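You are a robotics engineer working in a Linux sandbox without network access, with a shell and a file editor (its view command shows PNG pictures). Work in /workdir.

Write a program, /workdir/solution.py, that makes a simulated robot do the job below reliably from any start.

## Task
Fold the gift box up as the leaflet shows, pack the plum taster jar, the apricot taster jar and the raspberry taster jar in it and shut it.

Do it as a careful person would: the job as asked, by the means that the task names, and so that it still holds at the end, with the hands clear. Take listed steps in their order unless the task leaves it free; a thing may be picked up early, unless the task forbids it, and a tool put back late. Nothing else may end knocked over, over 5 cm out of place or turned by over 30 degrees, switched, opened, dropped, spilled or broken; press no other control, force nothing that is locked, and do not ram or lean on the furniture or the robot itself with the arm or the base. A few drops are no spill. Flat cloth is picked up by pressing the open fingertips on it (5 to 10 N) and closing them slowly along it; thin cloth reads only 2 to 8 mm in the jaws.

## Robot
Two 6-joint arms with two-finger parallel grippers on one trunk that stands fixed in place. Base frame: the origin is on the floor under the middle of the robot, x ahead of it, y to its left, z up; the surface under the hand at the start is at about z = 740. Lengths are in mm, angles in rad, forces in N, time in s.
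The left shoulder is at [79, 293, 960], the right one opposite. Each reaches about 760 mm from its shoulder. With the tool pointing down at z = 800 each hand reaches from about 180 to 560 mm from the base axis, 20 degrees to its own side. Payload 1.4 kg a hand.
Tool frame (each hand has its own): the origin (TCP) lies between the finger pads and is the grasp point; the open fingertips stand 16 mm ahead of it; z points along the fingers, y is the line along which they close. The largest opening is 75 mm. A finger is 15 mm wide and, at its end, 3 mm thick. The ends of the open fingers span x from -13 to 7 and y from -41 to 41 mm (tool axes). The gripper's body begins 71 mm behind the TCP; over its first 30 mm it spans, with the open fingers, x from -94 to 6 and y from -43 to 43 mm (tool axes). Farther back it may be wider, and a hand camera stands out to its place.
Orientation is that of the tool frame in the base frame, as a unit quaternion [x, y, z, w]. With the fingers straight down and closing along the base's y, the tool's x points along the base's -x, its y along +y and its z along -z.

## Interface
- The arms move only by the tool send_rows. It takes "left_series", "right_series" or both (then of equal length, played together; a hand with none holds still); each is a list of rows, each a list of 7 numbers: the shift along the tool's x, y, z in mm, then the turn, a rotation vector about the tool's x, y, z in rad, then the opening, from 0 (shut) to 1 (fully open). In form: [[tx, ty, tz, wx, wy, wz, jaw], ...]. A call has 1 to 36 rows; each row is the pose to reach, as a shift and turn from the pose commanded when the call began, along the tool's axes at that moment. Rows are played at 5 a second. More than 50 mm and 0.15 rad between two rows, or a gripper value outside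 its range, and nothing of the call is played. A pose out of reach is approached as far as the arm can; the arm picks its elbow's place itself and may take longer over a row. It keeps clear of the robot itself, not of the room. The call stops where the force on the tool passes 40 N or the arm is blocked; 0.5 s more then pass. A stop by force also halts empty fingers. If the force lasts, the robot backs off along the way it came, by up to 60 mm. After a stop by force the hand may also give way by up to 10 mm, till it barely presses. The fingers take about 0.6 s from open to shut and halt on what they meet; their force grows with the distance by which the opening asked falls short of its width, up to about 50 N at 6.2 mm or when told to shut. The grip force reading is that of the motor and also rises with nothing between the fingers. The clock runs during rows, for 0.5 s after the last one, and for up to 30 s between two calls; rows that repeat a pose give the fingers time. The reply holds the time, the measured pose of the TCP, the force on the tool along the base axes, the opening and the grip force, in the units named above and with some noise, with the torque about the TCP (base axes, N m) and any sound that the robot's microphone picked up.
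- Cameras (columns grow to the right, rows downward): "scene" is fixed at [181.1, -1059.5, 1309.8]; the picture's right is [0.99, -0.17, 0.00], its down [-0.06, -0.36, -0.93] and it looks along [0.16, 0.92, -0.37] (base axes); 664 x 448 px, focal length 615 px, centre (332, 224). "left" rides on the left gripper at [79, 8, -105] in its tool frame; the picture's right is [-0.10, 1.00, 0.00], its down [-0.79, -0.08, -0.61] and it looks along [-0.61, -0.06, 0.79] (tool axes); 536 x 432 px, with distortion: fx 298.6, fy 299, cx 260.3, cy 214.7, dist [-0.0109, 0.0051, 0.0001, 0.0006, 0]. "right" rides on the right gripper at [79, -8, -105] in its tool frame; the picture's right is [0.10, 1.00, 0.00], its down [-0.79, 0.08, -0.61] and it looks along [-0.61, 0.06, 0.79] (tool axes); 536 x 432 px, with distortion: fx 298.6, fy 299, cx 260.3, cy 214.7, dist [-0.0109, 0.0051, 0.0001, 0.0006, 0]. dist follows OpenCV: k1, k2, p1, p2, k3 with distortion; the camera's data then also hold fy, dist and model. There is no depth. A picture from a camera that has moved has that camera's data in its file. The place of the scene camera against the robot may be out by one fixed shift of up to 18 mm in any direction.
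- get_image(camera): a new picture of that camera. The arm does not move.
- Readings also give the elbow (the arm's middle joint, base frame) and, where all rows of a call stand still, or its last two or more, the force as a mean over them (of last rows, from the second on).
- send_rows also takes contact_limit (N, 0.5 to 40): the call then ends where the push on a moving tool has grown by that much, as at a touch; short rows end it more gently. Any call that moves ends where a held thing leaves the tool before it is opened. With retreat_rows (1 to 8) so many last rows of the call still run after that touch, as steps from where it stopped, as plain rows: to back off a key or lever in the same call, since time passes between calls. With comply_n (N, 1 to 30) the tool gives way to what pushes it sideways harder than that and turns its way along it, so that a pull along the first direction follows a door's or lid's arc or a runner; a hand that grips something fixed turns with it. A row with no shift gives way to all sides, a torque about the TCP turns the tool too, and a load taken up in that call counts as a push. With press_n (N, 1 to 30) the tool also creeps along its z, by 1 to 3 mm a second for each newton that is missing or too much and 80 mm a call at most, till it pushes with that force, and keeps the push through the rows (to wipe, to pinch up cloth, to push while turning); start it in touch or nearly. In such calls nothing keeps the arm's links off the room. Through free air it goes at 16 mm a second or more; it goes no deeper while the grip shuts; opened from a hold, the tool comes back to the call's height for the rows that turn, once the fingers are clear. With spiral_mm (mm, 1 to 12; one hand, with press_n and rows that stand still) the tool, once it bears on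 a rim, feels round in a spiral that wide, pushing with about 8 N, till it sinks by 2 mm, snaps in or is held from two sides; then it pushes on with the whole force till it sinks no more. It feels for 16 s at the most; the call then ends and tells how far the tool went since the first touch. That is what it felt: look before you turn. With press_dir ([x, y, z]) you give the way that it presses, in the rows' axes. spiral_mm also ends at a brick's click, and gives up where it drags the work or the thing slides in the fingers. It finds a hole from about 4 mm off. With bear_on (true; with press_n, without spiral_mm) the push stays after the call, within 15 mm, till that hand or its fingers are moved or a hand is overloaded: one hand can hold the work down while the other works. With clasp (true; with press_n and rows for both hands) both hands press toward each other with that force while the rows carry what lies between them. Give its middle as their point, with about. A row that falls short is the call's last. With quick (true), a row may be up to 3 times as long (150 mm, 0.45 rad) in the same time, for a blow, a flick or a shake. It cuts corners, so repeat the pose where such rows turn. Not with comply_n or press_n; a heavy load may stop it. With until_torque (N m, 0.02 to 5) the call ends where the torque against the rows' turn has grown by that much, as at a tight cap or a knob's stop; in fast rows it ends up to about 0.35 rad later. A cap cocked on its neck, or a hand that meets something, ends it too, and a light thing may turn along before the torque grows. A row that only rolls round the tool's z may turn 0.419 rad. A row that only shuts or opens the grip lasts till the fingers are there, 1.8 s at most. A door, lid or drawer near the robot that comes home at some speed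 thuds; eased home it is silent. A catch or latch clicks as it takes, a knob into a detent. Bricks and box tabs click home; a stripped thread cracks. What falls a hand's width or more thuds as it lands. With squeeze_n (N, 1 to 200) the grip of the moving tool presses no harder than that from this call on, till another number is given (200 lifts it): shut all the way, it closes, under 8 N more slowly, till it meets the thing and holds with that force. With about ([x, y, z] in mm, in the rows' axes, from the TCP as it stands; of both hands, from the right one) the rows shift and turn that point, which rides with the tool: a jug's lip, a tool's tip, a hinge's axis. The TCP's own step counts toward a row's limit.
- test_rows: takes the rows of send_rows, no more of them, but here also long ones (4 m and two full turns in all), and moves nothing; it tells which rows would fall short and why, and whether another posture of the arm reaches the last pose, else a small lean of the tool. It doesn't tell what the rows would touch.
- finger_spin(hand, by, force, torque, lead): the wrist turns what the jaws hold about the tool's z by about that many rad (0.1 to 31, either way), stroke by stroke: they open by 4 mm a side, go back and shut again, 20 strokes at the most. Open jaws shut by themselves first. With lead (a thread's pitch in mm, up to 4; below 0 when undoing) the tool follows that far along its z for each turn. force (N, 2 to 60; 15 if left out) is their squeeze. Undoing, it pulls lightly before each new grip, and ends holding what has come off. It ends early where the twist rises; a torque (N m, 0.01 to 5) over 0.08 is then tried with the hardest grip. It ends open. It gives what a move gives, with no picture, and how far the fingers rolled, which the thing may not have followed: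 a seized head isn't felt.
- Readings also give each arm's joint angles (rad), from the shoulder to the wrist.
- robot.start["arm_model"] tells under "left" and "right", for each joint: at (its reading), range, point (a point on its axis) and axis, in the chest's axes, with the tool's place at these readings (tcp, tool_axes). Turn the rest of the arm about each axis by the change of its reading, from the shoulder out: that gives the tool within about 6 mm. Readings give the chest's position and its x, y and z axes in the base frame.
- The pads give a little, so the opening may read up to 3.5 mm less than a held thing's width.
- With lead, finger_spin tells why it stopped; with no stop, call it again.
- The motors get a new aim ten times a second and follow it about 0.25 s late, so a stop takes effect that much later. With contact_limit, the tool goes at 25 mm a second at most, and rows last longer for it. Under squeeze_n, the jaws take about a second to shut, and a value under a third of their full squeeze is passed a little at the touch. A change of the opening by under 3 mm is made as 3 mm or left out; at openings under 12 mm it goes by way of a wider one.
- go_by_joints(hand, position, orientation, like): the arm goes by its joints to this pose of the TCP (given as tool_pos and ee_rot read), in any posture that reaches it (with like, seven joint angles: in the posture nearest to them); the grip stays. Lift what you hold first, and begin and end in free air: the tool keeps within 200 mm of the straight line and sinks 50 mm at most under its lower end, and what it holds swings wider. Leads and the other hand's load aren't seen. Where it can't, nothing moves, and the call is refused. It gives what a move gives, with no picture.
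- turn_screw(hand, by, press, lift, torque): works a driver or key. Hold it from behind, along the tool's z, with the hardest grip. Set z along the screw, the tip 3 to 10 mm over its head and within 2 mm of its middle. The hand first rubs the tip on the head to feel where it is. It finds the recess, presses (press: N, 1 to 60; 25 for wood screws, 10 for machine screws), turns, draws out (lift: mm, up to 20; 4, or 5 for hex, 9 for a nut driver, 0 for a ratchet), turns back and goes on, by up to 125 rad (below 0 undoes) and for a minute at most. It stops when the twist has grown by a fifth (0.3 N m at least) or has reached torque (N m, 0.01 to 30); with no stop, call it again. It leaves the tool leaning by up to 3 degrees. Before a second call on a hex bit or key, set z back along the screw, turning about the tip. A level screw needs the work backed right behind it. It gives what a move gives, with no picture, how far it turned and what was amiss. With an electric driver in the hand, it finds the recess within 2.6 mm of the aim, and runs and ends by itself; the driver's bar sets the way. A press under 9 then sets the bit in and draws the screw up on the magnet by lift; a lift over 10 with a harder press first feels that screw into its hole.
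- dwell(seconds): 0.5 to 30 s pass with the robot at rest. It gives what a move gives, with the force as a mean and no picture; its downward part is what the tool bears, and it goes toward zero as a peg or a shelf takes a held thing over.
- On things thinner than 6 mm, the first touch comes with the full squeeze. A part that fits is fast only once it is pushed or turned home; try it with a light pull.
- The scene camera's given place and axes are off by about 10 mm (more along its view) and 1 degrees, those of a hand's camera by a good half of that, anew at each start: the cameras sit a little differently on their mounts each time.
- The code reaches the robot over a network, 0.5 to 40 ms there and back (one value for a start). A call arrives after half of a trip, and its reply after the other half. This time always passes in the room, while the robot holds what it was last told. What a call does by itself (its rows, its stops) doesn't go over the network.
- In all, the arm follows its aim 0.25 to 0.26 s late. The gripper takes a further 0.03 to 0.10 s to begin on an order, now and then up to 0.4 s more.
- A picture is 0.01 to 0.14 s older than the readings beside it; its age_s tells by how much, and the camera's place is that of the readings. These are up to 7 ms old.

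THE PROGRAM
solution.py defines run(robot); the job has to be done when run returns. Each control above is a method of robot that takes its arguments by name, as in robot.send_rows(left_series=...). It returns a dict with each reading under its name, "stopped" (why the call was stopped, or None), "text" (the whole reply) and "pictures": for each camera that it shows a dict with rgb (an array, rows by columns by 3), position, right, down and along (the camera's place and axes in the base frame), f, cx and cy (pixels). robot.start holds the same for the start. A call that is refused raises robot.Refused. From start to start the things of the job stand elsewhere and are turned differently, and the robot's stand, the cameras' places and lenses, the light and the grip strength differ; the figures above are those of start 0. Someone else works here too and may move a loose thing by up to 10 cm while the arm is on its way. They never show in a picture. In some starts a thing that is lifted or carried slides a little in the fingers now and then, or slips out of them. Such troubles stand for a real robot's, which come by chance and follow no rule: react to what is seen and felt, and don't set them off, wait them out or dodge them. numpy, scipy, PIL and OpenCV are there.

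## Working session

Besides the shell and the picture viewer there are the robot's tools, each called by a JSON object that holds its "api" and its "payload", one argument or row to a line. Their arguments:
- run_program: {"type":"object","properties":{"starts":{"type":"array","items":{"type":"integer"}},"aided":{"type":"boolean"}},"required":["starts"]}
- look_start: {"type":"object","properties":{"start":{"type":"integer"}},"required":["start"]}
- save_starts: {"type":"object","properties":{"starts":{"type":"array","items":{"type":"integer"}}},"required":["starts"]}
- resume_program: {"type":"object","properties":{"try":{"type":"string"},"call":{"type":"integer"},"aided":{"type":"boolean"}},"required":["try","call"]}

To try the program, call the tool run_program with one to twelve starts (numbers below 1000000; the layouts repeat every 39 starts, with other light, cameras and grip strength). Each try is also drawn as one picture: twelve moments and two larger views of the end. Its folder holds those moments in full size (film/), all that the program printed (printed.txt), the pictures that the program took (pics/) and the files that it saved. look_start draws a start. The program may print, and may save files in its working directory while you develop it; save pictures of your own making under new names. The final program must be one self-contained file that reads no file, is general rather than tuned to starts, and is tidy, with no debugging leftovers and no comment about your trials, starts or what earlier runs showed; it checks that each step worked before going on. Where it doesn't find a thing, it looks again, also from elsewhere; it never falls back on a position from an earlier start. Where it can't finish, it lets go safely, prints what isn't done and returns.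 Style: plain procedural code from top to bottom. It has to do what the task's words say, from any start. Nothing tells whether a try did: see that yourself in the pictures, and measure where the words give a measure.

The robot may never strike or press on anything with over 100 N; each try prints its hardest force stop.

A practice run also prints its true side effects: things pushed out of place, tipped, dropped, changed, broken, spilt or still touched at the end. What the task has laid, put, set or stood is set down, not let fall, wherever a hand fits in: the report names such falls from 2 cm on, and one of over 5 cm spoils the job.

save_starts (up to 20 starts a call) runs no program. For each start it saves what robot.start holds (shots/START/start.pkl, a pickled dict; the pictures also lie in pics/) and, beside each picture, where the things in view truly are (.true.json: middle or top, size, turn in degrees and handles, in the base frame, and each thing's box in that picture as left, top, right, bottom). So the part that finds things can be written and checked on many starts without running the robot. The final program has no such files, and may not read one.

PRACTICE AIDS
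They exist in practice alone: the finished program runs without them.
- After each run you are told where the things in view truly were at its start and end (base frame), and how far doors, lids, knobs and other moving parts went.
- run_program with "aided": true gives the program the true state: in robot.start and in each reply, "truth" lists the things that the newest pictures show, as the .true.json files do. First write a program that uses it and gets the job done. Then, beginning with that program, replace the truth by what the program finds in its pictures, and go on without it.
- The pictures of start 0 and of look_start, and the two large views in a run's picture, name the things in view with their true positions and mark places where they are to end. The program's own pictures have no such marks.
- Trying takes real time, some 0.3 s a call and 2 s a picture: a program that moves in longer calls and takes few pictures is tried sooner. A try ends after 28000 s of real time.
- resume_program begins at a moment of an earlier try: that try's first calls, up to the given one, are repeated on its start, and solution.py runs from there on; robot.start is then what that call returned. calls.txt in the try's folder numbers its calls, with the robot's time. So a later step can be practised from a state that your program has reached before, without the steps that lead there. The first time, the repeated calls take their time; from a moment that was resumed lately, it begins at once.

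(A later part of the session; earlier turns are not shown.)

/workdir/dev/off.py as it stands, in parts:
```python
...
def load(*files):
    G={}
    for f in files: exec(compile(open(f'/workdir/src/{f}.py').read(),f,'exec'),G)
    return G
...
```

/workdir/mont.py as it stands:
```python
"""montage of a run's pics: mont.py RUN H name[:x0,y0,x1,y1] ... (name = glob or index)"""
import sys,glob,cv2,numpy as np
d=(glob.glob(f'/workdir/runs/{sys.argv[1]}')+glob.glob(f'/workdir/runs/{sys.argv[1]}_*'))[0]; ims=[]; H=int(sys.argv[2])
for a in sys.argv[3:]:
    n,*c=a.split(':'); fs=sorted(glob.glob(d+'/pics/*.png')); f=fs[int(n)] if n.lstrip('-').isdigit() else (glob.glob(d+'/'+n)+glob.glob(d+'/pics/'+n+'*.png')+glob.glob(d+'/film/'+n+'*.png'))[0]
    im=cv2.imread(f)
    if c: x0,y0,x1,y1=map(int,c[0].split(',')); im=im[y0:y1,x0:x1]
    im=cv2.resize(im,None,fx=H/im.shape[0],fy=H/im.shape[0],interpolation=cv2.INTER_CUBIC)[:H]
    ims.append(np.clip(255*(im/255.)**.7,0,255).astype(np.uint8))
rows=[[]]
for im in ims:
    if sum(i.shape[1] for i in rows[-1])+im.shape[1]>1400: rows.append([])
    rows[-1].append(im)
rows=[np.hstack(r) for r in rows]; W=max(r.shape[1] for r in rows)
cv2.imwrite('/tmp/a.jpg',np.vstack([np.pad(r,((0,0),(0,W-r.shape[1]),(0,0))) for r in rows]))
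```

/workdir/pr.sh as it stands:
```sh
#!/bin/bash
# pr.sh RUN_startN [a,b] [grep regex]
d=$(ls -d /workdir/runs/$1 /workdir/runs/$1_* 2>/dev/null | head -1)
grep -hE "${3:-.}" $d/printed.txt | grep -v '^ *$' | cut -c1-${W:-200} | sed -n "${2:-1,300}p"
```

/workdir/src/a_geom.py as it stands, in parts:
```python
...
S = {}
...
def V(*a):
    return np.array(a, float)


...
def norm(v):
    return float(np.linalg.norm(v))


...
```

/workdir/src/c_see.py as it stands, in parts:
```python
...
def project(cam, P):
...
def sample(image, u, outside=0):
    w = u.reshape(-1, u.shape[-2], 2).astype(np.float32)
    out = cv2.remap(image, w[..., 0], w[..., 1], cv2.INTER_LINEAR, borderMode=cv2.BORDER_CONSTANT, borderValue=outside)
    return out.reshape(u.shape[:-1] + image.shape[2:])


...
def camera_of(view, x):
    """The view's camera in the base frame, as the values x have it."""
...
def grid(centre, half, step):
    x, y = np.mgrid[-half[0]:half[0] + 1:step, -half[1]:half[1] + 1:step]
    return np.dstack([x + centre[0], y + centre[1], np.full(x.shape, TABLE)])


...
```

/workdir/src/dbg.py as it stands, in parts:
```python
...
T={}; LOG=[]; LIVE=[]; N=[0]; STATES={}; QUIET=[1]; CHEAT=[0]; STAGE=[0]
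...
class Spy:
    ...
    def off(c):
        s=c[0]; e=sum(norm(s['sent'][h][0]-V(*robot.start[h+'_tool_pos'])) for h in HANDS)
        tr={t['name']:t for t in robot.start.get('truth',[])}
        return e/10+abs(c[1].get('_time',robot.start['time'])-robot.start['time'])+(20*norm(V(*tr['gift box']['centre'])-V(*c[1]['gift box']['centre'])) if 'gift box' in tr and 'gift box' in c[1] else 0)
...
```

View /tmp/b.jpg

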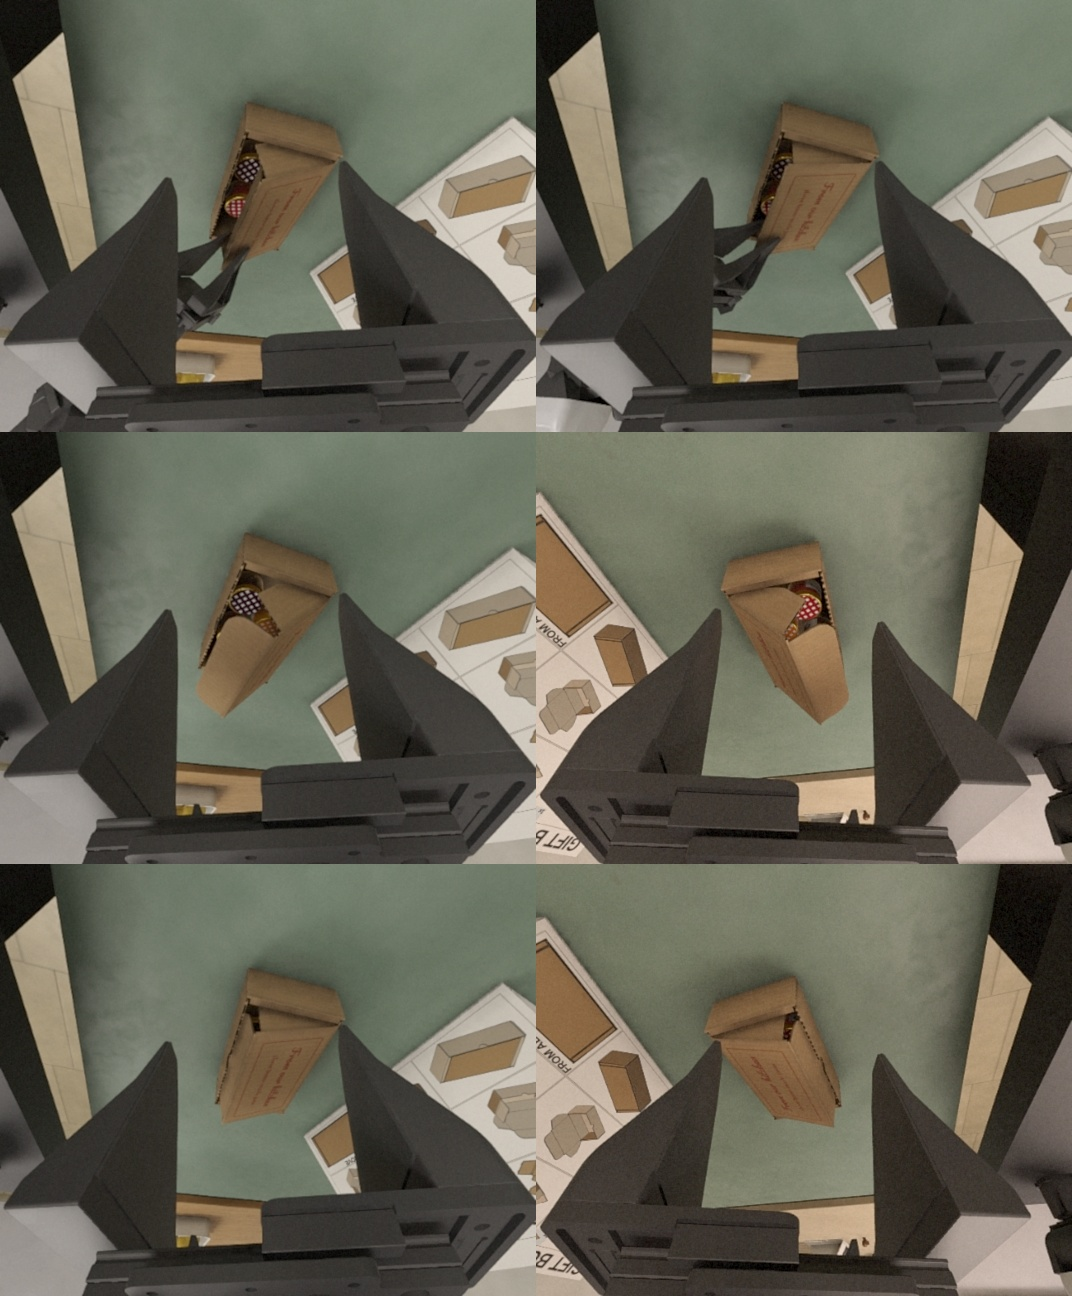

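```bash
cd /workdir; W=260 ./pr.sh 076_start17 | grep -A60 "=== pack" | grep -E "jar=|open|carried" | cut -c1-200; cat > dev/jarsin.py <<'E'
import sys,glob,pickle,numpy as np
for d in sorted(glob.glob(f'/workdir/runs/{sys.argv[1]}_*'),key=lambda d:int(d.split('start')[-1])):
    L=pickle.load(open(d+'/log.pkl','rb'))
    n=[int(l.split()[0][1:]) for l in open(d+'/printed.txt') if '=== shut_box' in l]
    if not n: continue
    e=[e for e in L if e['kind']=='box' and e['n']<=n[0]][-1]; T=e['truth']; b=T['gift box']; a=np.radians(b['yaw']); R=np.array([[np.cos(a),-np.sin(a)],[np.sin(a),np.cos(a)]])
    print(d.split('/')[-1],*[f"{k[0]}{np.round((np.array(t['centre'][:2])-b['centre'][:2])@R).astype(int)}z{t['centre'][2]}t{t['tilt']}" for k,t in T.items() if 'jar' in k and 'foot_top_z' in t],'front',T['gift box front wall']['now'],'back',T['gift box back wall']['now'])
E
python3 dev/jarsin.py 076; python3 dev/jarsin.py 073; python3 mont.py 076_start15 432 327_left 323_left 322_scene
```

```text
#291 picked l tip[-454 3 35] err[-2 3 0] op42 ajar=[418 419 759]
#292 carried l tip[0 17 38] err[0 0 2] op42 ajar=[435 -30 761]
#294 open l tip[1 17 39] err[1 0 3] op52
#299 seen 824 de[0.2 -1.8 -0.4] | ajar=[434 -29 761]
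#309 picked l tip[-451 117 36] err[-1 1 1] op42 pjar=[531 416 759]
#310 carried l tip[-38 -23 37] err[0 -1 1] op42 box=[425 -27 -89] pjar=[394 6 763]t4 ajar=[435 -29 761]
#312 open l tip[-39 -23 35] err[-1 -1 -1] op51 pjar=[394 5 761] ajar=[437 -33 761]
#317 seen 821 de[0.9 -1.9 -0.2] | pjar=[394 7 761]
#327 picked r tip[398 44 37] err[0 3 2] op42 rjar=[472 -420 759]
#328 carried r tip[39 -22 42] err[1 0 6] op42 ajar=[438 -33 761] rjar=[400 -65 762]t3
#330 open r tip[40 -22 40] err[2 0 4] op51 ajar=[439 -30 761] rjar=[400 -64 761]
#335 seen 826 de[0.9 -1.9 -0.2] | rjar=[398 -66 761]
#338 hold l tip[-44 -21 38] err[-4 0 1] op0 pjar=[396 7 762]t3 ajar=[440 -30 761]
#340 wing r tip[56 57 104] err[3 7 5] op0 box=[426 -27 -89] back=88 lid=-6 rw=172 pjar=[397 7 762]t3
#346 seen 803 de[-0 -1.9 -0.3] | lid=-1 rw=90 pjar=[396 6 761]
#348 hold r tip[41 -22 38] err[1 -1 1] op0 rjar=[401 -65 761]
#350 wing l tip[-57 57 102] err[-3 8 4] op0 lid=-6 lw=172 rjar=[402 -64 761]
#356 seen 769 de[0.2 -1.8 -0.3] | lid=-1 lw=90 rjar=[402 -65 761]
#359 pinch l tip[-39 55 183] err[-1 0 -1] op2 box=[427 -27 -90] tuck=13 pjar=[397 7 761] ajar=[441 -30 761] rjar=[403 -64 761]
#363 alone 0.6 r tip[42 23 165] err[4 2 1] op46 lid=4 tuck=90 ajar=[441 -29 761]
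#377 opened 1.3 r tip[41 -11 81] err[3 4 3] op55 box=[428 -27 -89] lid=71 tuck=102 ajar=[442 -29 761] rjar=[404 -64 761]
#383 seen 971 de[0.6 -1.6 -0.1] lw+3 | box=[418 -29 -94] lid=41 tuck=78 pjar=[391 7 761] ajar=[433 -33 761] rjar=[392 -64 761]
#389 v 1.5 r tip[43 2 106] err[5 2 -3] op28 box=[434 -30 -88] lid=58 tuck=105 pjar=[403 3 761] ajar=[448 -32 761] rjar=[410 -68 761]
#393 look 262 [442.3 -26.8 -84.6] 71 130 box=[447 -22 -84] lid=71 pjar=[413 10 762] ajar=[461 -22 761] rjar=[426 -62 761]
#394 opened 0.6 r tip[39 -8 83] err[1 7 5] op55 box=[448 -22 -83] pjar=[414 10 762] ajar=[462 -22 761] rjar=[427 -62 761]
076_start4 p[ 2 13]z761.0t0 a[-37 -26]z761.0t0 r[ 37 -26]z761.0t0 front 89.5 back 89.1
076_start6 p[ 0 14]z761.0t0 a[-34 -26]z761.0t0 r[ 36 -25]z761.0t0 front 89.5 back 89.0
076_start8 p[-34 -26]z761.0t0 a[ 2 16]z761.0t0 r[ 35 -28]z761.0t0 front 89.5 back 89.0
076_start9 p[-3 18]z761.0t0 a[-35 -26]z761.0t0 r[ 34 -24]z761.0t0 front 89.5 back 89.0
076_start10 p[ 2 14]z761.0t0 a[-33 -23]z761.0t0 r[ 38 -27]z761.0t0 front 89.5 back 89.1
076_start11 p[ 1 13]z761.0t0 a[-35 -25]z761.0t0 r[ 35 -26]z761.0t0 front 89.5 back 89.1
076_start12 p[-36 -25]z761.0t0 a[-1 15]z761.0t0 r[ 34 -26]z761.0t0 front 89.5 back 89.1
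076_start13 p[ 2 13]z761.0t0 a[-39 -28]z761.0t0 r[ 34 -24]z761.0t0 front 89.5 back 89.1
076_start14 p[ 3 18]z761.0t0 a[-34 -28]z761.0t0 r[ 34 -17]z761.0t0 front 89.5 back 89.1
076_start16 p[ 3 13]z761.0t0 a[-36 -26]z761.0t0 r[ 35 -25]z761.0t0 front 89.5 back 89.1
076_start17 p[-34 -29]z761.0t0 a[ 3 14]z761.0t0 r[ 38 -25]z761.0t0 front 89.5 back 89.1
073_start0 p[-36 -25]z761.0t0 a[-2 12]z761.0t0 r[ 36 -26]z761.0t0 front 89.5 back 89.0
073_start1 p[-4 20]z761.0t0 a[-36 -27]z761.0t0 r[ 33 -16]z761.0t0 front 89.5 back 89.1
073_start2 p[-32 -25]z761.0t0 a[-1 15]z761.0t0 r[ 36 -23]z761.0t0 front 89.5 back 89.1
073_start3 p[ 1 14]z761.0t0 a[-33 -24]z761.0t0 r[ 33 -18]z761.0t0 front 89.5 back 89.1
073_start5 p[ 4 14]z761.0t0 a[-37 -27]z761.0t0 r[ 37 -22]z761.0t0 front 89.5 back 89.0
073_start7 p[-2 10]z761.0t0 a[-37 -26]z761.0t0 r[ 35 -13]z761.0t0 front 89.5 back 89.0
073_start22 p[ 2 14]z761.0t0 a[-35 -27]z761.0t0 r[ 35 -24]z761.0t0 front 89.5 back 89.1
```

View /tmp/a.jpg

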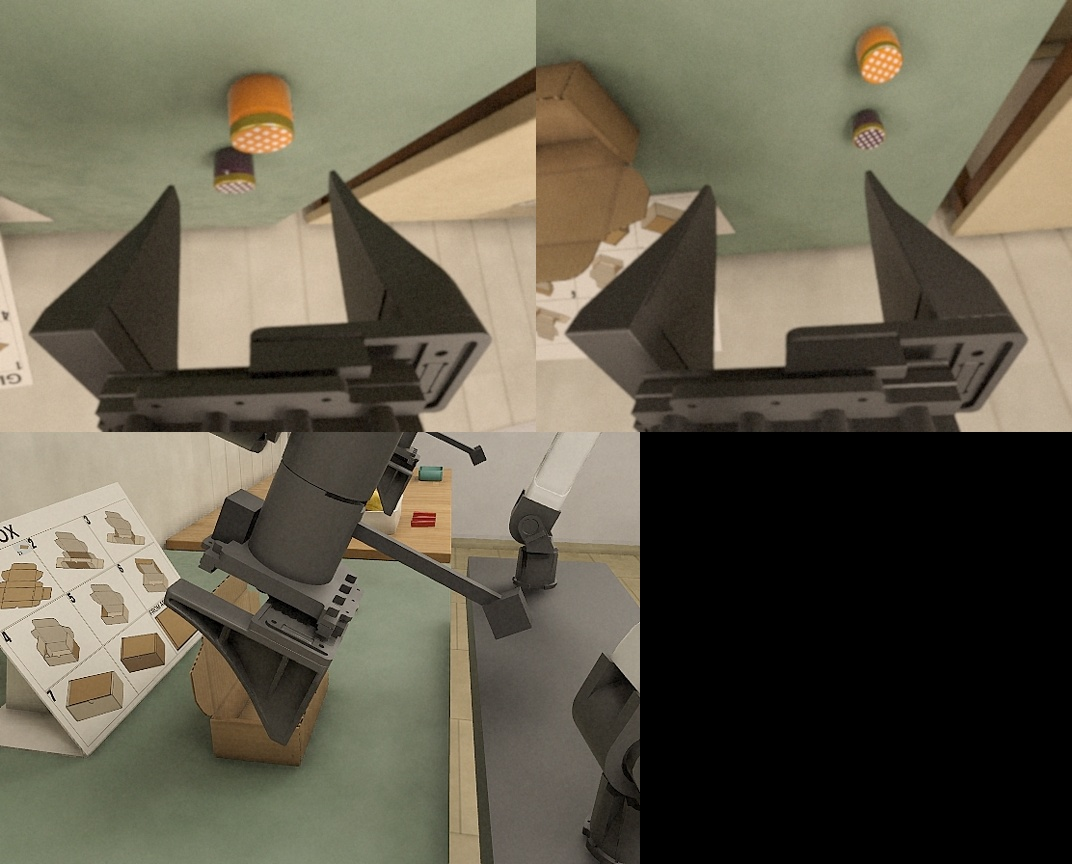

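```bash
cd /workdir; cat dev/jarlog.py; cat dev/off.py
```

```text
exec(open('/workdir/dev/off.py').read())
import zlib
G=load('a_geom','b_move','c_see'); S=G['S']; V=G['V']
for run in sys.argv[1:]:
  for d in sorted(glob.glob(f'/workdir/runs/{run}_*')):
    L=pickle.load(open(d+'/log.pkl','rb')); ST=pickle.load(open(d+'/states.pkl','rb')); out=[]
    for e in [e for e in L if e['kind']=='jars'][:3]:
        k=min(ST,key=lambda k:abs(k-e['n'])+100*(k<11)); S.update(pickle.loads(zlib.decompress(ST[k]))[0]); S.update(e['S'])
        views=[dict(G['colours'](v['rgb']),**v) for v in e['views']]; ROOM=G['ROOM']
        tj=[V(*t['centre'][:2],740) for k,t in e['truth'].items() if 'jar' in k and 'foot_top_z' in t]
        sc=[G['jar_scores']([v],ROOM) for v in views]
        outside=(np.abs(G['in_box'](ROOM))>V(120,76,1)).any(2)
        tot=sum(sc)*(ROOM[...,0]>S['near']+10)*(S['room']>0)*outside; s=''
        for j in tj:
            m=np.linalg.norm(ROOM-j,axis=2); i=np.argmax(tot*(m<15)); s+=f" {tot.ravel()[i]:.1f}"+'('+' '.join(f"{x.ravel()[i]:.1f}" for x in sc).replace('0.','.')+f")r{S['room'].ravel()[i]:.0f}"; tot[m<60]=0
        i=tot.argmax(); s+=f" FALSE {tot.max():.2f}"+(f" r{S['room'].ravel()[i]:.0f}" if tot.max()>.15 else '')
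        out.append(s)
    print(d[-8:],out[0],'...',out[-1].split('FALSE')[1])
"""offline helpers: load src + shots"""
import numpy as np,pickle,json,cv2,sys,time,glob
def load(*files):
    G={}
    for f in files: exec(compile(open(f'/workdir/src/{f}.py').read(),f,'exec'),G)
    return G
def shot(s):
    st=pickle.load(open(f'/workdir/shots/{s}/start.pkl','rb')); T={}
    for c in ['scene','left','right']:
        for t in json.load(open(f'/workdir/shots/{s}/pics/000_{c}.true.json'))['things']: T[t['name']]=t
    return st,T
class Still:
    def __init__(s,st): s.start=st
np.set_printoptions(precision=1,suppress=True,linewidth=200)
```

```bash
cd /workdir; cat > dev/inbox.py <<'E'
exec(open('/workdir/dev/off.py').read())
G=load('a_geom','b_move','c_see'); S=G['S']; V=G['V']; rows=[]
for d in ['076_start17','076_start14','076_start4','076_start9','073_start19','076_start12']:
    d='/workdir/runs/'+d; L=pickle.load(open(d+'/log.pkl','rb'))
    n=[int(l.split()[0][1:]) for l in open(d+'/printed.txt') if '=== fold_wings' in l][0]
    e=[e for e in L if e['kind']=='box' and e['n']<=n][-1]; S.update(e['S']); S['x']=e['after']; row=[]
    for v in e['views']:
        c=G['colours'](v['rgb']); cam=G['camera_on_box'](v,S['x'])
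        y,x=np.mgrid[60:-60:-.6,-100:100:.6]; u=G['project'](cam,np.dstack([x,y,np.full(x.shape,40.)]))
        im=G['sample'](v['rgb'],u)[...,::-1]
        if v['camera']!='scene':
            row.append(np.clip(im*1.4,0,255).astype(np.uint8)); row.append((255*np.dstack([G['sample'](c[k],u) for k in ('jam','table','card')])).astype(np.uint8))
    rows.append(np.hstack(row))
cv2.imwrite('/tmp/a.jpg',np.vstack(rows))
E
python3 dev/inbox.py
```

```text
(no output)
```

View /tmp/a.jpg

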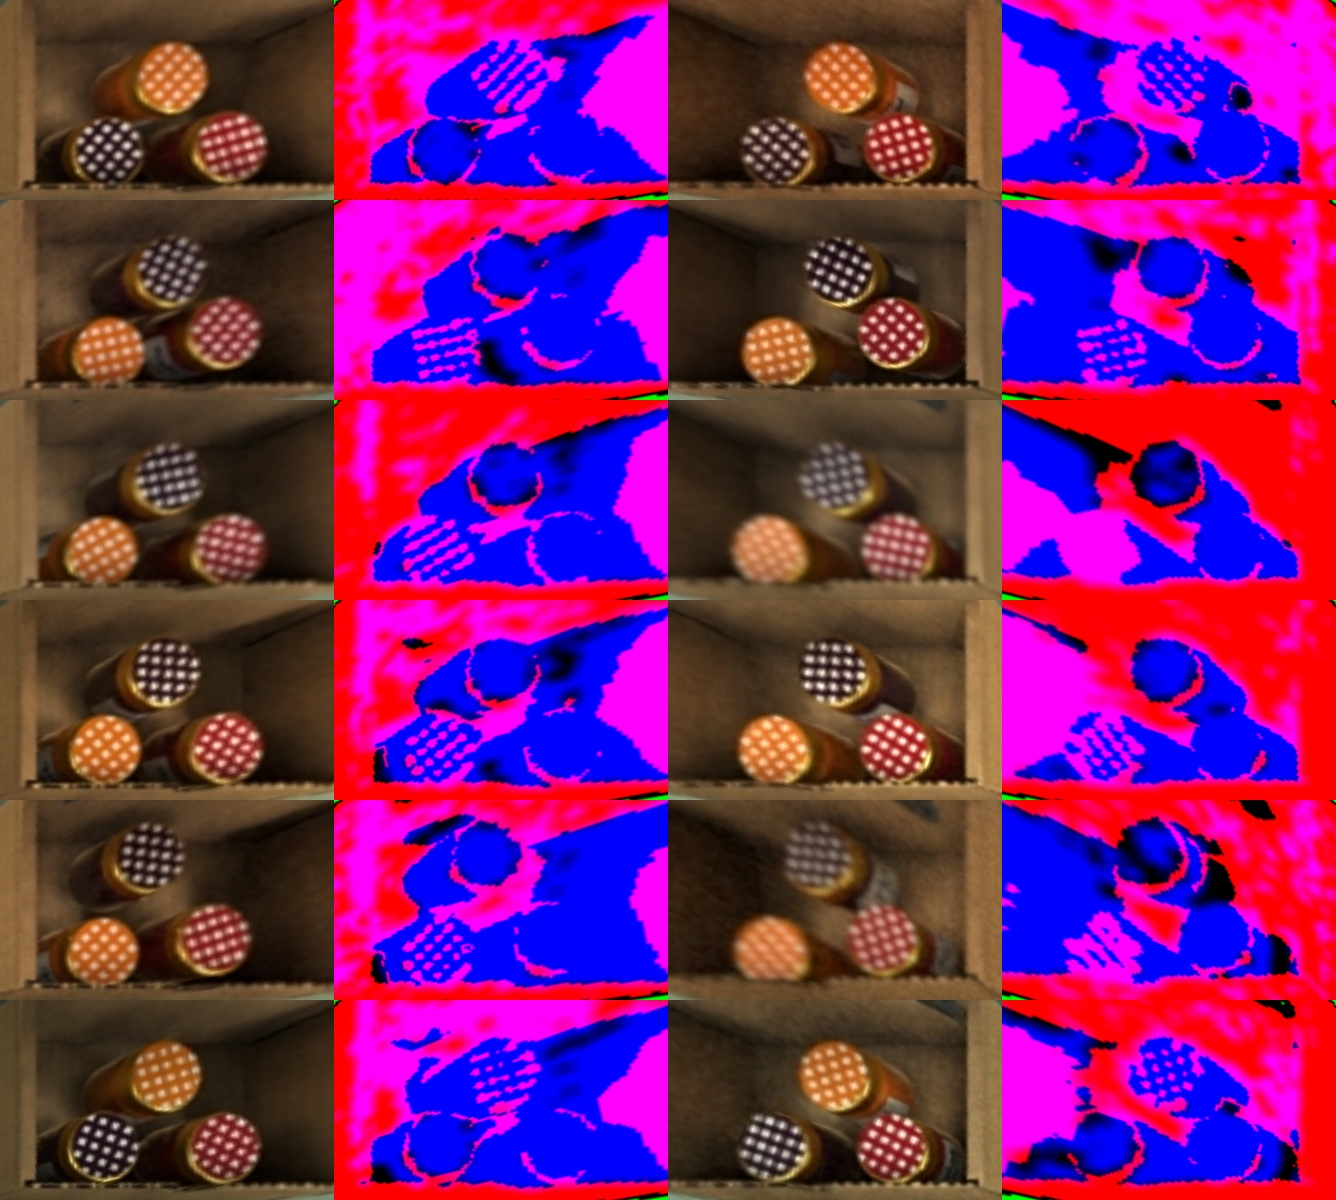

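```bash
cd /workdir; cat > dev/caps.py <<'E'
exec(open('/workdir/dev/off.py').read())
G=load('a_geom','b_move','c_see'); S=G['S']; V=G['V']
exec('''
def cap_scores(view, places):
    """How well a jar's checked cap fits at each place of a millimetre grid."""
    blue = np.log(sample(view['rgb'][..., 2].astype(np.float32), project(camera_of(view, S['x']), places)) + 15)
    checks = np.clip(np.abs(cv2.GaussianBlur(blue, (0, 0), 1) - cv2.GaussianBlur(blue, (0, 0), 2.2)), 0, CL)
    r = np.linalg.norm(grid((0, 0), (25, 25), 1)[..., :2], axis=2)
    disc, ring = np.float32(r < 18), np.float32((r > 20) & (r < 25))
    return cv2.filter2D(checks, -1, disc / disc.sum() - RW * ring / ring.sum()) / CL
''',G); G['CL']=float(sys.argv[1]); G['RW']=float(sys.argv[2])
N=[];B=[]
for d in sorted(glob.glob('/workdir/runs/07[36]_*')):
    L=pickle.load(open(d+'/log.pkl','rb'))
    n=[int(l.split()[0][1:]) for l in open(d+'/printed.txt') if '=== fold_wings' in l]
    for e in L:
        tj=[V(*t['centre'][:2],740) for k,t in e['truth'].items() if 'jar' in k and 'foot_top_z' in t]
        if e['kind']=='near':
            S.update(e['S']); v=dict(G['colours'](e['views'][0]['rgb']),**e['views'][0])
            P=G['grid'](e['place'],(100,100),1); sc=G['cap_scores'](v,P+V(0,0,37)); p=P.reshape(-1,3)[(sc-np.linalg.norm(P-e['place'],axis=2)/400).argmax()]
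            t=min(tj,key=lambda t:np.linalg.norm(t-e['place'])); old=G['find_jar_near'](v,e['place'])
            h=G['unit']((t-G['shoulder'](v['camera']))*V(1,1,0)); far=np.min([np.linalg.norm(P-t,axis=2) for t in tj],0)>40
            P4=G['grid'](t,(12,12),1); so=G['jar_scores']([v],G['grid'](t,(50,50),1)).max()
            pitch=np.degrees(np.arccos(-G['chain'](v['camera'],v['q'])[1][2,2]))
            N.append([pitch,sc[np.linalg.norm(P-t,axis=2)<15].max(),sc[far].max(),(p-t)@h,np.cross(h,p-t)[2],*(((old-t)@h,np.cross(h,old-t)[2]) if old is not None else (0,0)),so])
    if n:
        e=[e for e in L if e['kind']=='box' and e['n']<=n[0]][-1]; S.update(e['S']); S['x']=e['after']
        tj=[V(*t['centre'][:2],740) for k,t in e['truth'].items() if 'jar' in k and 'foot_top_z' in t]
        b=e['truth']['gift box']; tj=[(t-V(*b['centre'][:2],740))@G['rz'](b['yaw']) for t in tj]
        Q=G['grid']((0,0),(95,60),1)-V(0,0,740); P=G['on_box'](0,0,40)+Q@G['box_axes']().T
        sc=np.mean([G['cap_scores'](v,P) for v in e['views'][1:]],0)*(np.abs(Q)<V(72,36,1)).all(2); s=''
        for i in range(4):
            q=Q.reshape(-1,3)[sc.argmax()]; t=min(tj,key=lambda t:np.linalg.norm(t-q)); s+=f" {sc.max():.2f}"+(f"{(q-t)[:2]}" if i<3 else ''); sc[np.linalg.norm(Q-q,axis=2)<38]=0
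        print(d[-11:],s)
N=np.array(N); np.set_printoptions(precision=2)
for m in (N[:,0]<20,(N[:,0]>=20)&(N[:,0]<36),N[:,0]>=36):
    print(m.sum()); print(np.percentile(N[m],[0,5,50,95,100],axis=0))
E
python3 dev/caps.py .04 .7
```

```text
/073_start0  0.44[-1.2  9. ] 0.44[-6.4  6.3] 0.43[6.5 5.6] 0.24
/073_start1  0.47[-1.1  7.8] 0.42[1.  6.8] 0.40[-4.3  8.1] 0.25
073_start19  0.44[0.3 6.8] 0.41[8.3 2.1] 0.38[ 9.4 -4.8] 0.36
/073_start2  0.42[-4.3  8. ] 0.41[ 6.4 -9.4] 0.41[-8.5  1.4] 0.28
073_start22  0.45[-8.2  2.1] 0.41[-9.5  5.4] 0.41[0.5 6.7] 0.28
/073_start3  0.45[-2.  7.] 0.40[7. 7.] 0.40[-1.  7.] 0.23
/073_start5  0.43[-0.3  5.1] 0.39[8.4 4.6] 0.38[ 6.5 -4.7] 0.30
/073_start7  0.47[-1.3  8. ] 0.39[5.9 7.4] 0.38[-8.9  7.6] 0.33
076_start10  0.44[-1.2  7. ] 0.40[-6.5  8.4] 0.39[ 7.5 -6.4] 0.26
076_start11  0.45[-7.2  7. ] 0.41[ 8.5 -7.4] 0.40[-3.5 12.4] 0.27
076_start12  0.42[7.5 2.6] 0.41[2.7 9. ] 0.41[-2.5  9.3] 0.27
076_start13  0.43[9.2 3. ] 0.40[5.5 8.4] 0.38[ 9.5 -6.3] 0.32
076_start14  0.46[-3.7  8. ] 0.40[-7.5  8.6] 0.40[8.7 7.4] 0.30
076_start16  0.46[-0.5  7.1] 0.42[-7.   6.8] 0.39[9.  2.3] 0.26
076_start17  0.43[-5.2  7.1] 0.41[-3.5  7.4] 0.41[7.5 3.7] 0.23
/076_start4  0.46[0.3 8.1] 0.44[2.5 9. ] 0.39[-16.4  -5. ] 0.31
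/076_start6  0.43[-0.  4.] 0.42[6. 7.] 0.38[ 7. -5.] 0.31
/076_start8  0.44[-5.5  6.2] 0.44[-6.3  6. ] 0.37[20.5 -5. ] 0.30
/076_start9  0.46[-2.3  6. ] 0.42[ 9.5 -6.4] 0.38[-7.5  8.4] 0.34
48
[[  1.     0.49   0.4  -24.08 -10.95  -4.43  -5.99   0.54]
 [  3.3    0.52   0.42 -19.14  -7.14  -3.16  -5.05   0.56]
 [ 10.68   0.56   0.45   5.96  -0.44   0.95   0.47   0.61]
 [ 14.62   0.59   0.56   9.54   9.48   5.53   5.81   0.69]
 [ 15.94   0.6    0.57  11.37  13.7    6.95   8.06   0.73]]
42
[[ 20.54   0.5    0.43  -0.29 -10.89  -4.65  -8.92   0.48]
 [ 23.52   0.52   0.45   1.46  -7.91  -2.59  -8.84   0.52]
 [ 29.8    0.54   0.52   6.98   0.19   2.54  -2.01   0.55]
 [ 32.52   0.57   0.64  13.42  10.41   7.54   9.68   0.58]
 [ 34.68   0.59   0.66  14.33  16.21   9.02  11.39   0.58]]
32
[[ 36.31   0.45   0.46 -49.37  -2.5   -1.89  -0.96   0.  ]
 [ 36.73   0.46   0.46 -28.06   0.13  -0.63   0.     0.  ]
 [ 41.94   0.5    0.58   4.     8.05   1.06   2.19   0.5 ]
 [ 43.84   0.55   0.64  12.61  14.64   8.11   9.44   0.58]
 [ 45.38   0.57   0.65  14.01  18.1    9.17  11.58   0.59]]
```

```bash
cd /workdir; python3 - <<'E'
s=open('dev/caps.py').read()
a=s.index("    checks = np.clip"); b=s.index("    r = np.linalg")
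s=s[:a]+"""    xx, xy, yy = (cv2.Sobel(cv2.GaussianBlur(blue, (0, 0), SG), -1, i, 2 - i) for i in (2, 1, 0))
    checks = np.minimum(np.sqrt(np.maximum(xx * yy - xy * xy, 0)), CL)
"""+s[b:]
s=s.replace("G['RW']=float(sys.argv[2])","G['RW']=float(sys.argv[2]); G['SG']=float(sys.argv[3])")
s=s.replace("print(d[-11:],s)","print(d[-11:],s) if '-v' in sys.argv else 0").replace("s+=f\" {sc.max():.2f}\"","B.append([sc.max(),*(q-t)[:2]]); s+=f\" {sc.max():.2f}\"")
s+="B=np.array(B).reshape(-1,4,3); print(np.percentile(B[:,:3].reshape(-1,3),[0,5,50,95,100],axis=0),B[:,3,0].max())\n"
s=s.replace("print(m.sum()); print(np.percentile(N[m],[0,5,50,95,100],axis=0))","print(m.sum()); print(np.percentile(N[m],[0,50,100],axis=0))")
open('dev/caps.py','w').write(s)
E
python3 dev/caps.py .15 .7 1.1 & python3 dev/caps.py .08 .7 1.3 > /tmp/o2 & wait; cat /tmp/o2; nproc
```

```text
48
[[ 1.    0.21  0.07 -9.05 -6.59 -4.43 -5.99  0.54]
 [10.68  0.31  0.13  2.83  0.72  0.95  0.47  0.61]
 [15.94  0.42  0.19  8.95  6.78  6.95  8.06  0.73]]
42
[[20.54  0.23  0.09 -3.71 -9.21 -4.65 -8.92  0.48]
 [29.8   0.3   0.16  3.02 -1.63  2.54 -2.01  0.55]
 [34.68  0.37  0.23 10.96 10.88  9.02 11.39  0.58]]
32
[[36.31  0.25  0.15 -1.62 -1.93 -1.89 -0.96  0.  ]
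 [41.94  0.28  0.17  2.82  6.94  1.06  2.19  0.5 ]
 [45.38  0.34  0.28 10.   12.89  9.17 11.58  0.59]]
[[ 0.2  -9.38 -7.65]
 [ 0.22 -5.54 -4.39]
 [ 0.26 -0.24  0.68]
 [ 0.34  4.74  4.  ]
 [ 0.34  6.54  4.97]] 0.1287415623664856
48
[[  1.     0.25   0.11 -18.12  -5.86  -4.43  -5.99   0.54]
 [ 10.68   0.3    0.16   3.     0.79   0.95   0.47   0.61]
 [ 15.94   0.41   0.26   9.95   7.82   6.95   8.06   0.73]]
42
[[20.54  0.24  0.13 -3.71 -9.82 -4.65 -8.92  0.48]
 [29.8   0.3   0.19  2.9  -1.63  2.54 -2.01  0.55]
 [34.68  0.36  0.29 10.96 11.17  9.02 11.39  0.58]]
32
[[36.31  0.24  0.17 -2.49 -1.53 -1.89 -0.96  0.  ]
 [41.94  0.28  0.23  2.67  6.94  1.06  2.19  0.5 ]
 [45.38  0.35  0.34 10.   12.89  9.17 11.58  0.59]]
[[  0.21 -10.38  -9.36]
 [  0.22  -6.54  -6.63]
 [  0.25  -0.51   0.62]
 [  0.32   5.89   5.  ]
 [  0.33   9.52   6.4 ]] 0.16391806304454803
2
```

```bash
cd /workdir; cat > dev/caps2.py <<'E'
exec(open('/workdir/dev/off.py').read())
G=load('a_geom','b_move','c_see'); S=G['S']; V=G['V']; D=[]
for d in sorted(glob.glob('/workdir/runs/07[36]_*')):
    L=pickle.load(open(d+'/log.pkl','rb'))
    n=[int(l.split()[0][1:]) for l in open(d+'/printed.txt') if '=== fold_wings' in l]
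    if n:
        e=[e for e in L if e['kind']=='box' and e['n']<=n[0]][-1]; S.update(e['S']); S['x']=e['after']
        tj=[V(*t['centre'][:2],740) for k,t in e['truth'].items() if 'jar' in k and 'foot_top_z' in t]
        b=e['truth']['gift box']; tj=[(t-V(*b['centre'][:2],740))@G['rz'](b['yaw']) for t in tj]
        Q=G['grid']((0,0),(95,60),1)-V(0,0,740); P=G['on_box'](0,0,40)+Q@G['box_axes']().T
        D.append((tj,[G['sample'](v['rgb'].astype(np.float32),G['project'](G['camera_of'](v,S['x']),P)) for v in e['views'][1:]]))
pickle.dump((Q,D),open('/tmp/caps.pkl','wb'))
E
python3 dev/caps2.py; cat > dev/caps3.py <<'E'
import pickle,numpy as np,cv2
np.set_printoptions(precision=2,suppress=True,linewidth=200)
Q,D=pickle.load(open('/tmp/caps.pkl','rb')); V=lambda *a:np.array(a,float)
y,x=np.mgrid[-27:28,-27:28]; r=np.hypot(x,y)
def K(a,b,c,w): d,g=np.float32(r<a),np.float32((r>b)&(r<c)); return d/d.sum()-w*g/g.sum()
def hess(im,sg,cl,off=15):
    b=cv2.GaussianBlur(np.log(im[...,2]+off),(0,0),sg); xx,xy,yy=(cv2.Sobel(b,-1,i,2-i) for i in (2,1,0))
    return xx,xy,yy
def f1(im,sg,cl):
    xx,xy,yy=hess(im,sg,cl); return np.minimum(np.sqrt(np.maximum(xx*yy-xy*xy,0)),cl)/cl
def f2(im,sg,cl):
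    xx,xy,yy=hess(im,sg,cl); return np.minimum(np.sqrt(np.maximum(xx*yy-xy*xy,0))*(xx<0),cl)/cl
def f3(im,sg,cl):
    xx,xy,yy=hess(im,sg,cl); return np.clip(-(xx+yy)/2-np.hypot((xx-yy)/2,xy),0,cl)/cl
def test(name,f,k):
    B=[]
    for tj,ims in D:
        sc=np.mean([cv2.filter2D(f(im),-1,k) for im in ims],0)*(np.abs(Q)<V(72,36,1)).all(2)
        for i in range(4):
            q=Q.reshape(-1,3)[sc.argmax()]; t=min(tj,key=lambda t:np.linalg.norm(t-q)); B.append([sc.max(),*(q-t)[:2]]); sc[np.linalg.norm(Q-q,axis=2)<38]=0
    B=np.array(B).reshape(-1,4,3); A=B[:,:3].reshape(-1,3); print(name,'min',A[:,0].min().round(2),'false',B[:,3,0].max().round(2),'mean',A[:,1:].mean(0),'sd',A[:,1:].std(0),'max',np.abs(A[:,1:]).max(0))
for f in (f1,f2,f3):
  for cl in (.15,.4,1):
    for kk in ((18,20,25,.7),(20,20,25,.3)): test(f'{f.__name__} {cl} {kk}',lambda im:f(im,1.1,cl),K(*kk))
test('blue',lambda im:np.log(cv2.GaussianBlur(im[...,2],(0,0),1.5)+10),K(19,19,24,1))
test('blue',lambda im:np.log(im[...,2]+10),K(19,19,24,1))
E
python3 dev/caps3.py
```

```text
f1 0.15 (18, 20, 25, 0.7) min 0.2 false 0.13 mean [-0.08  0.27] sd [3.26 2.79] max [9.38 7.65]
f1 0.15 (20, 20, 25, 0.3) min 0.29 false 0.19 mean [-0.14 -0.08] sd [2.71 2.6 ] max [6.64 6.38]
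f1 0.4 (18, 20, 25, 0.7) min 0.13 false 0.03 mean [-0.17  0.5 ] sd [2.16 1.97] max [6.64 4.97]
f1 0.4 (20, 20, 25, 0.3) min 0.18 false 0.08 mean [0.11 0.01] sd [2.07 2.08] max [4.38 4.4 ]
f1 1 (18, 20, 25, 0.7) min 0.05 false 0.01 mean [-0.14  0.57] sd [1.97 1.77] max [5.64 4.4 ]
f1 1 (20, 20, 25, 0.3) min 0.08 false 0.03 mean [0.11 0.04] sd [1.95 1.98] max [4.38 4.4 ]
f2 0.15 (18, 20, 25, 0.7) min 0.16 false 0.06 mean [-0.17  0.48] sd [2.13 1.86] max [5.64 4.  ]
f2 0.15 (20, 20, 25, 0.3) min 0.21 false 0.09 mean [-0.01 -0.2 ] sd [1.82 1.52] max [4.49 3.  ]
f2 0.4 (18, 20, 25, 0.7) min 0.11 false 0.02 mean [-0.05  0.43] sd [1.98 1.88] max [3.49 4.  ]
f2 0.4 (20, 20, 25, 0.3) min 0.14 false 0.05 mean [ 0.04 -0.01] sd [1.7  1.47] max [3.49 3.  ]
f2 1 (18, 20, 25, 0.7) min 0.05 false 0.01 mean [-0.03  0.46] sd [1.81 1.76] max [3.34 4.  ]
f2 1 (20, 20, 25, 0.3) min 0.06 false 0.02 mean [0.04 0.02] sd [1.66 1.44] max [3.49 3.  ]
f3 0.15 (18, 20, 25, 0.7) min 0.13 false 0.03 mean [-0.17  0.53] sd [2.08 1.84] max [5.64 4.  ]
f3 0.15 (20, 20, 25, 0.3) min 0.17 false 0.06 mean [ 0.02 -0.01] sd [1.84 1.5 ] max [4.49 3.  ]
f3 0.4 (18, 20, 25, 0.7) min 0.08 false 0.01 mean [0.   0.62] sd [1.78 1.65] max [3.49 4.  ]
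f3 0.4 (20, 20, 25, 0.3) min 0.1 false 0.02 mean [0.07 0.11] sd [1.54 1.35] max [3.49 3.  ]
f3 1 (18, 20, 25, 0.7) min 0.03 false 0.0 mean [-0.03  0.62] sd [1.67 1.56] max [3.24 4.  ]
f3 1 (20, 20, 25, 0.3) min 0.04 false 0.01 mean [0.06 0.2 ] sd [1.48 1.27] max [3.49 3.  ]
blue min 0.42 false 0.18 mean [ 0.37 -0.33] sd [2.15 2.74] max [4.1  5.22]
blue min 0.42 false 0.21 mean [ 0.18 -0.71] sd [2.12 2.44] max [4.45 5.22]
```

```bash
cd /workdir; python3 - <<'E'
s=open('dev/caps.py').read()
s=s.replace("checks = np.minimum(np.sqrt(np.maximum(xx * yy - xy * xy, 0)), CL)","checks = np.clip(-(xx + yy) / 2 - np.hypot((xx - yy) / 2, xy), 0, CL)")
s=s.replace("np.float32(r < 18), np.float32((r > 20) & (r < 25))","np.float32(r < 20), np.float32((r > 20) & (r < 25))")
s=s.replace("/400)","/4000)").replace("(p-t)@h,np.cross(h,p-t)[2],*(((old-t)@h,np.cross(h,old-t)[2]) if old is not None else (0,0))","(p-t)@h,np.cross(h,p-t)[2],*(((old-p)@h,np.cross(h,old-p)[2]) if old is not None else (0,0))")
open('dev/caps.py','w').write(s)
E
python3 dev/caps.py .4 .3 1.1
```

```text
48
[[ 1.    0.17  0.01 -5.38 -5.99 -2.91 -1.14  0.54]
 [10.68  0.21  0.02  0.86  0.48  0.41  0.    0.61]
 [15.94  0.25  0.04  6.96  6.83  3.06  1.8   0.73]]
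42
[[20.54  0.16  0.01 -6.7  -9.27 -0.97 -1.13  0.48]
 [29.8   0.19  0.03  1.31 -2.62  0.93  0.03  0.55]
 [34.68  0.21  0.04  9.02 10.82  4.86  1.25  0.58]]
32
[[36.31  0.1   0.02 -2.52  0.09 -4.84 -2.01  0.  ]
 [41.94  0.15  0.03  1.98  5.66  0.    0.    0.5 ]
 [45.38  0.18  0.04  9.17 12.47  5.8   3.46  0.59]]
[[ 0.1  -3.01 -2.93]
 [ 0.12 -2.39 -2.13]
 [ 0.17  0.    0.33]
 [ 0.2   2.71  2.04]
 [ 0.2   3.49  3.  ]] 0.01746336556971073
```

```bash
cd /workdir; grep -l "held thing" runs/0[5-7]*/printed.txt | tr '\n' ' '; echo; grep -hE "carried" runs/0[5-7]*/printed.txt | grep -vE "op4[1-3]" | cut -c1-200; grep -hE "carried" runs/0[5-7]*/printed.txt | wc -l; grep -E "carried" runs/0[5-7]*/printed.txt | grep -E "\]t[0-9]{2}|\]t[6-9]" | cut -c1-220; W=220 ./pr.sh 073_start19 | grep -A45 "=== pack"
```

```text
runs/053_start10/printed.txt runs/055_start10/printed.txt runs/056_start10/printed.txt runs/057_start10/printed.txt runs/059_start0/printed.txt runs/059_start1/printed.txt runs/068_start0/printed.txt runs/073_start7/printed.txt 
#33 carried l tip[-364 64 87] err[0 0 0] op0 STOP row 7 (left hand): the held thing left the tool; the commanded pose i
#33 carried l tip[194 401 52] err[0 0 0] op0 STOP row 9 (left hand): the held thing left the tool; the commanded pose i
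#33 carried l tip[-457 136 89] err[0 0 0] op0 STOP row 11 (left hand): the held thing left the tool; the commanded pose 
#401 carried r tip[25 -7 50] err[-13 15 14] op40 pjar=[475 17 761] rjar=[437 -15 779]t5
#33 carried r tip[350 127 52] err[0 0 0] op0 STOP row 5 (right hand): the held thing left the tool; the commanded pose 
157
#331 === pack_jars t=706 real=764
#335 jars [430 420]e6 [525 -430]e7
#339 jars [430 420]e6 [525 -430]e7
#343 jars [430 420]e6 [525 -430]e7
#347 jars [430 420]e6 [530 -425]e7 [530 415]e7
#350 jar [431 425 740] [430 420 740]
#352 picked l tip[-416 22 34] err[-1 -2 -1] op42 pjar=[435 418 759]
#353 carried l tip[-2 18 38] err[-2 1 2] op42 pjar=[467 10 762]
#355 open l tip[-1 17 39] err[-1 0 3] op51 pjar=[467 10 761]
#360 seen 779 de[-2.4 0.8 0.1] | pjar=[466 10 761]
#365 jars [525 -430]e7
#369 jars [525 -430]e7
#373 jars [525 -430]e7
#377 jars [530 -425]e7 [535 415]e3
#380 jar [531 422 740] [535 415 740]
#382 picked l tip[-403 125 37] err[-2 2 2] op42 ajar=[535 415 759]
#383 carried l tip[-39 -23 41] err[-1 -1 5] op42 box=[453 9 -84] lid=-1 ajar=[420 41 763]t4
#385 open l tip[-39 -23 40] err[-1 -1 4] op51 ajar=[420 40 761]
#390 seen 798 de[-1.5 0.8 0.1] | ajar=[419 44 761]
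#395 jars [525 -430]e7
#398 jar [523 -428 740] [525 -430 740]
#400 picked r tip[438 38 29] err[-5 14 -6] op40 rjar=[524 -417 759]
#401 carried r tip[25 -7 50] err[-13 15 14] op40 pjar=[475 17 761] rjar=[437 -15 779]t5
#403 open r tip[26 -4 50] err[-12 18 14] op51 pjar=[478 22 761] rjar=[439 -12 761]
#408 seen 791 de[-1.5 0.8 0.1] | rjar=[433 -22 761]
#410 === fold_wings t=801 real=863
#410 > fold_wing_held r
#411 hold l tip[-45 -21 39] err[-5 0 2] op0 ajar=[420 44 761]t1
#412 50 r tip[95 21 96] err[-18 -7 -3] op0 box=[458 12 -82] pjar=[482 26 761] ajar=[424 45 762]t1 rjar=[439 -20 761]
#413 wing r tip[49 65 108] err[-4 16 10] op0 lid=-5
#419 seen 839 de[-2.2 0.6 0.9] | lid=-1 ajar=[424 45 761]
#420 > fold_wing_held r
#421 hold l tip[-45 -23 39] err[-5 -2 2] op0 ajar=[425 45 761]t1
#422 50 r tip[96 17 92] err[-18 -11 -7] op0 box=[460 13 -80] front=90 pjar=[483 28 761] ajar=[428 45 761]t1 rjar=[441 -19 761]
#423 wing r tip[49 65 110] err[-4 15 11] op0 lid=-7
#429 seen 837 de[-2.1 0.9 0.1] | lid=-1 pjar=[484 28 761] ajar=[429 45 761]
#430 > fold_wing_held r
#431 hold l tip[-46 -23 39] err[-6 -2 2] op0 ajar=[430 45 762]t1
#432 50 r tip[95 18 93] err[-18 -11 -6] op0 box=[462 15 -79] pjar=[485 31 761] ajar=[432 46 761]t1 rjar=[444 -17 761]
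#433 wing r tip[51 65 110] err[-2 15 11] op0 lid=-6 pjar=[486 31 761] ajar=[433 46 762]t1
#439 seen 836 de[-1.5 1.1 0.6] | lid=-1 ajar=[434 46 761] rjar=[445 -17 761]
#440 > fold_wing_held l
#441 ! r tip[45 -2 22] err[0 0 0] op0 box=[456 14 -81] pjar=[481 29 761] ajar=[429 46 761] rjar=[435 -25 769]t53 STOP row 32 (right hand): the force on the tool passed its limit at 40 N (
#441 HALT STOP row 32 (right hand): the force on the tool passed its limit at 40 N (
#449 seen 847 de[-2.3 1 0.4] | box=[455 14 -81] pjar=[480 29 761] ajar=[428 46 761] rjar=[434 -25 769]t53
#450 > fold_wing_held l
```

```bash
cd /workdir; grep -E -B2 -A3 "carried.*held thing" runs/0[5-7]*/printed.txt | cut -c6-210; grep -E "held thing" runs/073_start7/printed.txt | cut -c1-200
```

```text
059_start0/printed.txt-#32 picked l tip[-330 33 34] err[1 -2 -1] op42 pjar=[382 302 759]
059_start0/printed.txt-#33 ! l tip[-364 64 87] err[0 0 0] op0 pjar=[380 281 758] STOP row 7 (left hand): the held thing left the tool; the commanded pose i
059_start0/printed.txt:#33 carried l tip[-364 64 87] err[0 0 0] op0 STOP row 7 (left hand): the held thing left the tool; the commanded pose i
059_start0/printed.txt-#40 jars [445 -265]e6 [375 285]e6 [390 420]e3
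059_start0/printed.txt-#43 jar [380 283 740] [375 285 740]
059_start0/printed.txt-#45 picked l tip[-311 30 32] err[0 -3 -3] op42 pjar=[380 283 759]

059_start1/printed.txt-#32 picked l tip[109 456 33] err[-2 0 -2] op42 pjar=[286 446 759]
059_start1/printed.txt-#33 ! l tip[194 401 52] err[0 0 0] op0 pjar=[391 416 758] STOP row 9 (left hand): the held thing left the tool; the commanded pose i
059_start1/printed.txt:#33 carried l tip[194 401 52] err[0 0 0] op0 STOP row 9 (left hand): the held thing left the tool; the commanded pose i
059_start1/printed.txt-#40 jars [390 -420]e5 [370 540]e6 [390 420]e6 pjar=[393 415 758]
059_start1/printed.txt-#41 === place_blank t=50 real=94
059_start1/printed.txt-#41 goal [390 -55 0]

068_start0/printed.txt-#32 picked l tip[-329 31 32] err[1 -3 -3] op42 pjar=[382 302 759]
068_start0/printed.txt-#33 ! l tip[-457 136 89] err[0 0 0] op0 pjar=[465 363 758] STOP row 11 (left hand): the held thing left the tool; the commanded pose 
068_start0/printed.txt:#33 carried l tip[-457 136 89] err[0 0 0] op0 STOP row 11 (left hand): the held thing left the tool; the commanded pose 
068_start0/printed.txt-#40 jars [445 -265]e6 [460 365]e5 [390 420]e3
068_start0/printed.txt-#43 jar [446 -261 740] [445 -265 740]
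068_start0/printed.txt-#45 picked r tip[224 150 33] err[0 -4 -2] op0 rjar=[485 -210 758]

073_start7/printed.txt-#32 picked r tip[274 125 35] err[1 -2 0] op42 rjar=[466 -209 759]
073_start7/printed.txt-#33 ! r tip[350 127 52] err[0 0 0] op0 rjar=[471 -248 758] STOP row 5 (right hand): the held thing left the tool; the commanded pose 
073_start7/printed.txt:#33 carried r tip[350 127 52] err[0 0 0] op0 STOP row 5 (right hand): the held thing left the tool; the commanded pose 
073_start7/printed.txt-#40 jars [455 420]e1 [475 -230]e5 [570 415]e2 rjar=[472 -226 758]
073_start7/printed.txt-#43 jar [472 -226 740] [475 -230 740]
073_start7/printed.txt-#45 picked r tip[294 132 33] err[2 -1 -2] op42 rjar=[472 -228 759]
#33 ! r tip[350 127 52] err[0 0 0] op0 rjar=[471 -248 758] STOP row 5 (right hand): the held thing left the tool; the commanded pose 
#33 carried r tip[350 127 52] err[0 0 0] op0 STOP row 5 (right hand): the held thing left the tool; the commanded pose 
```

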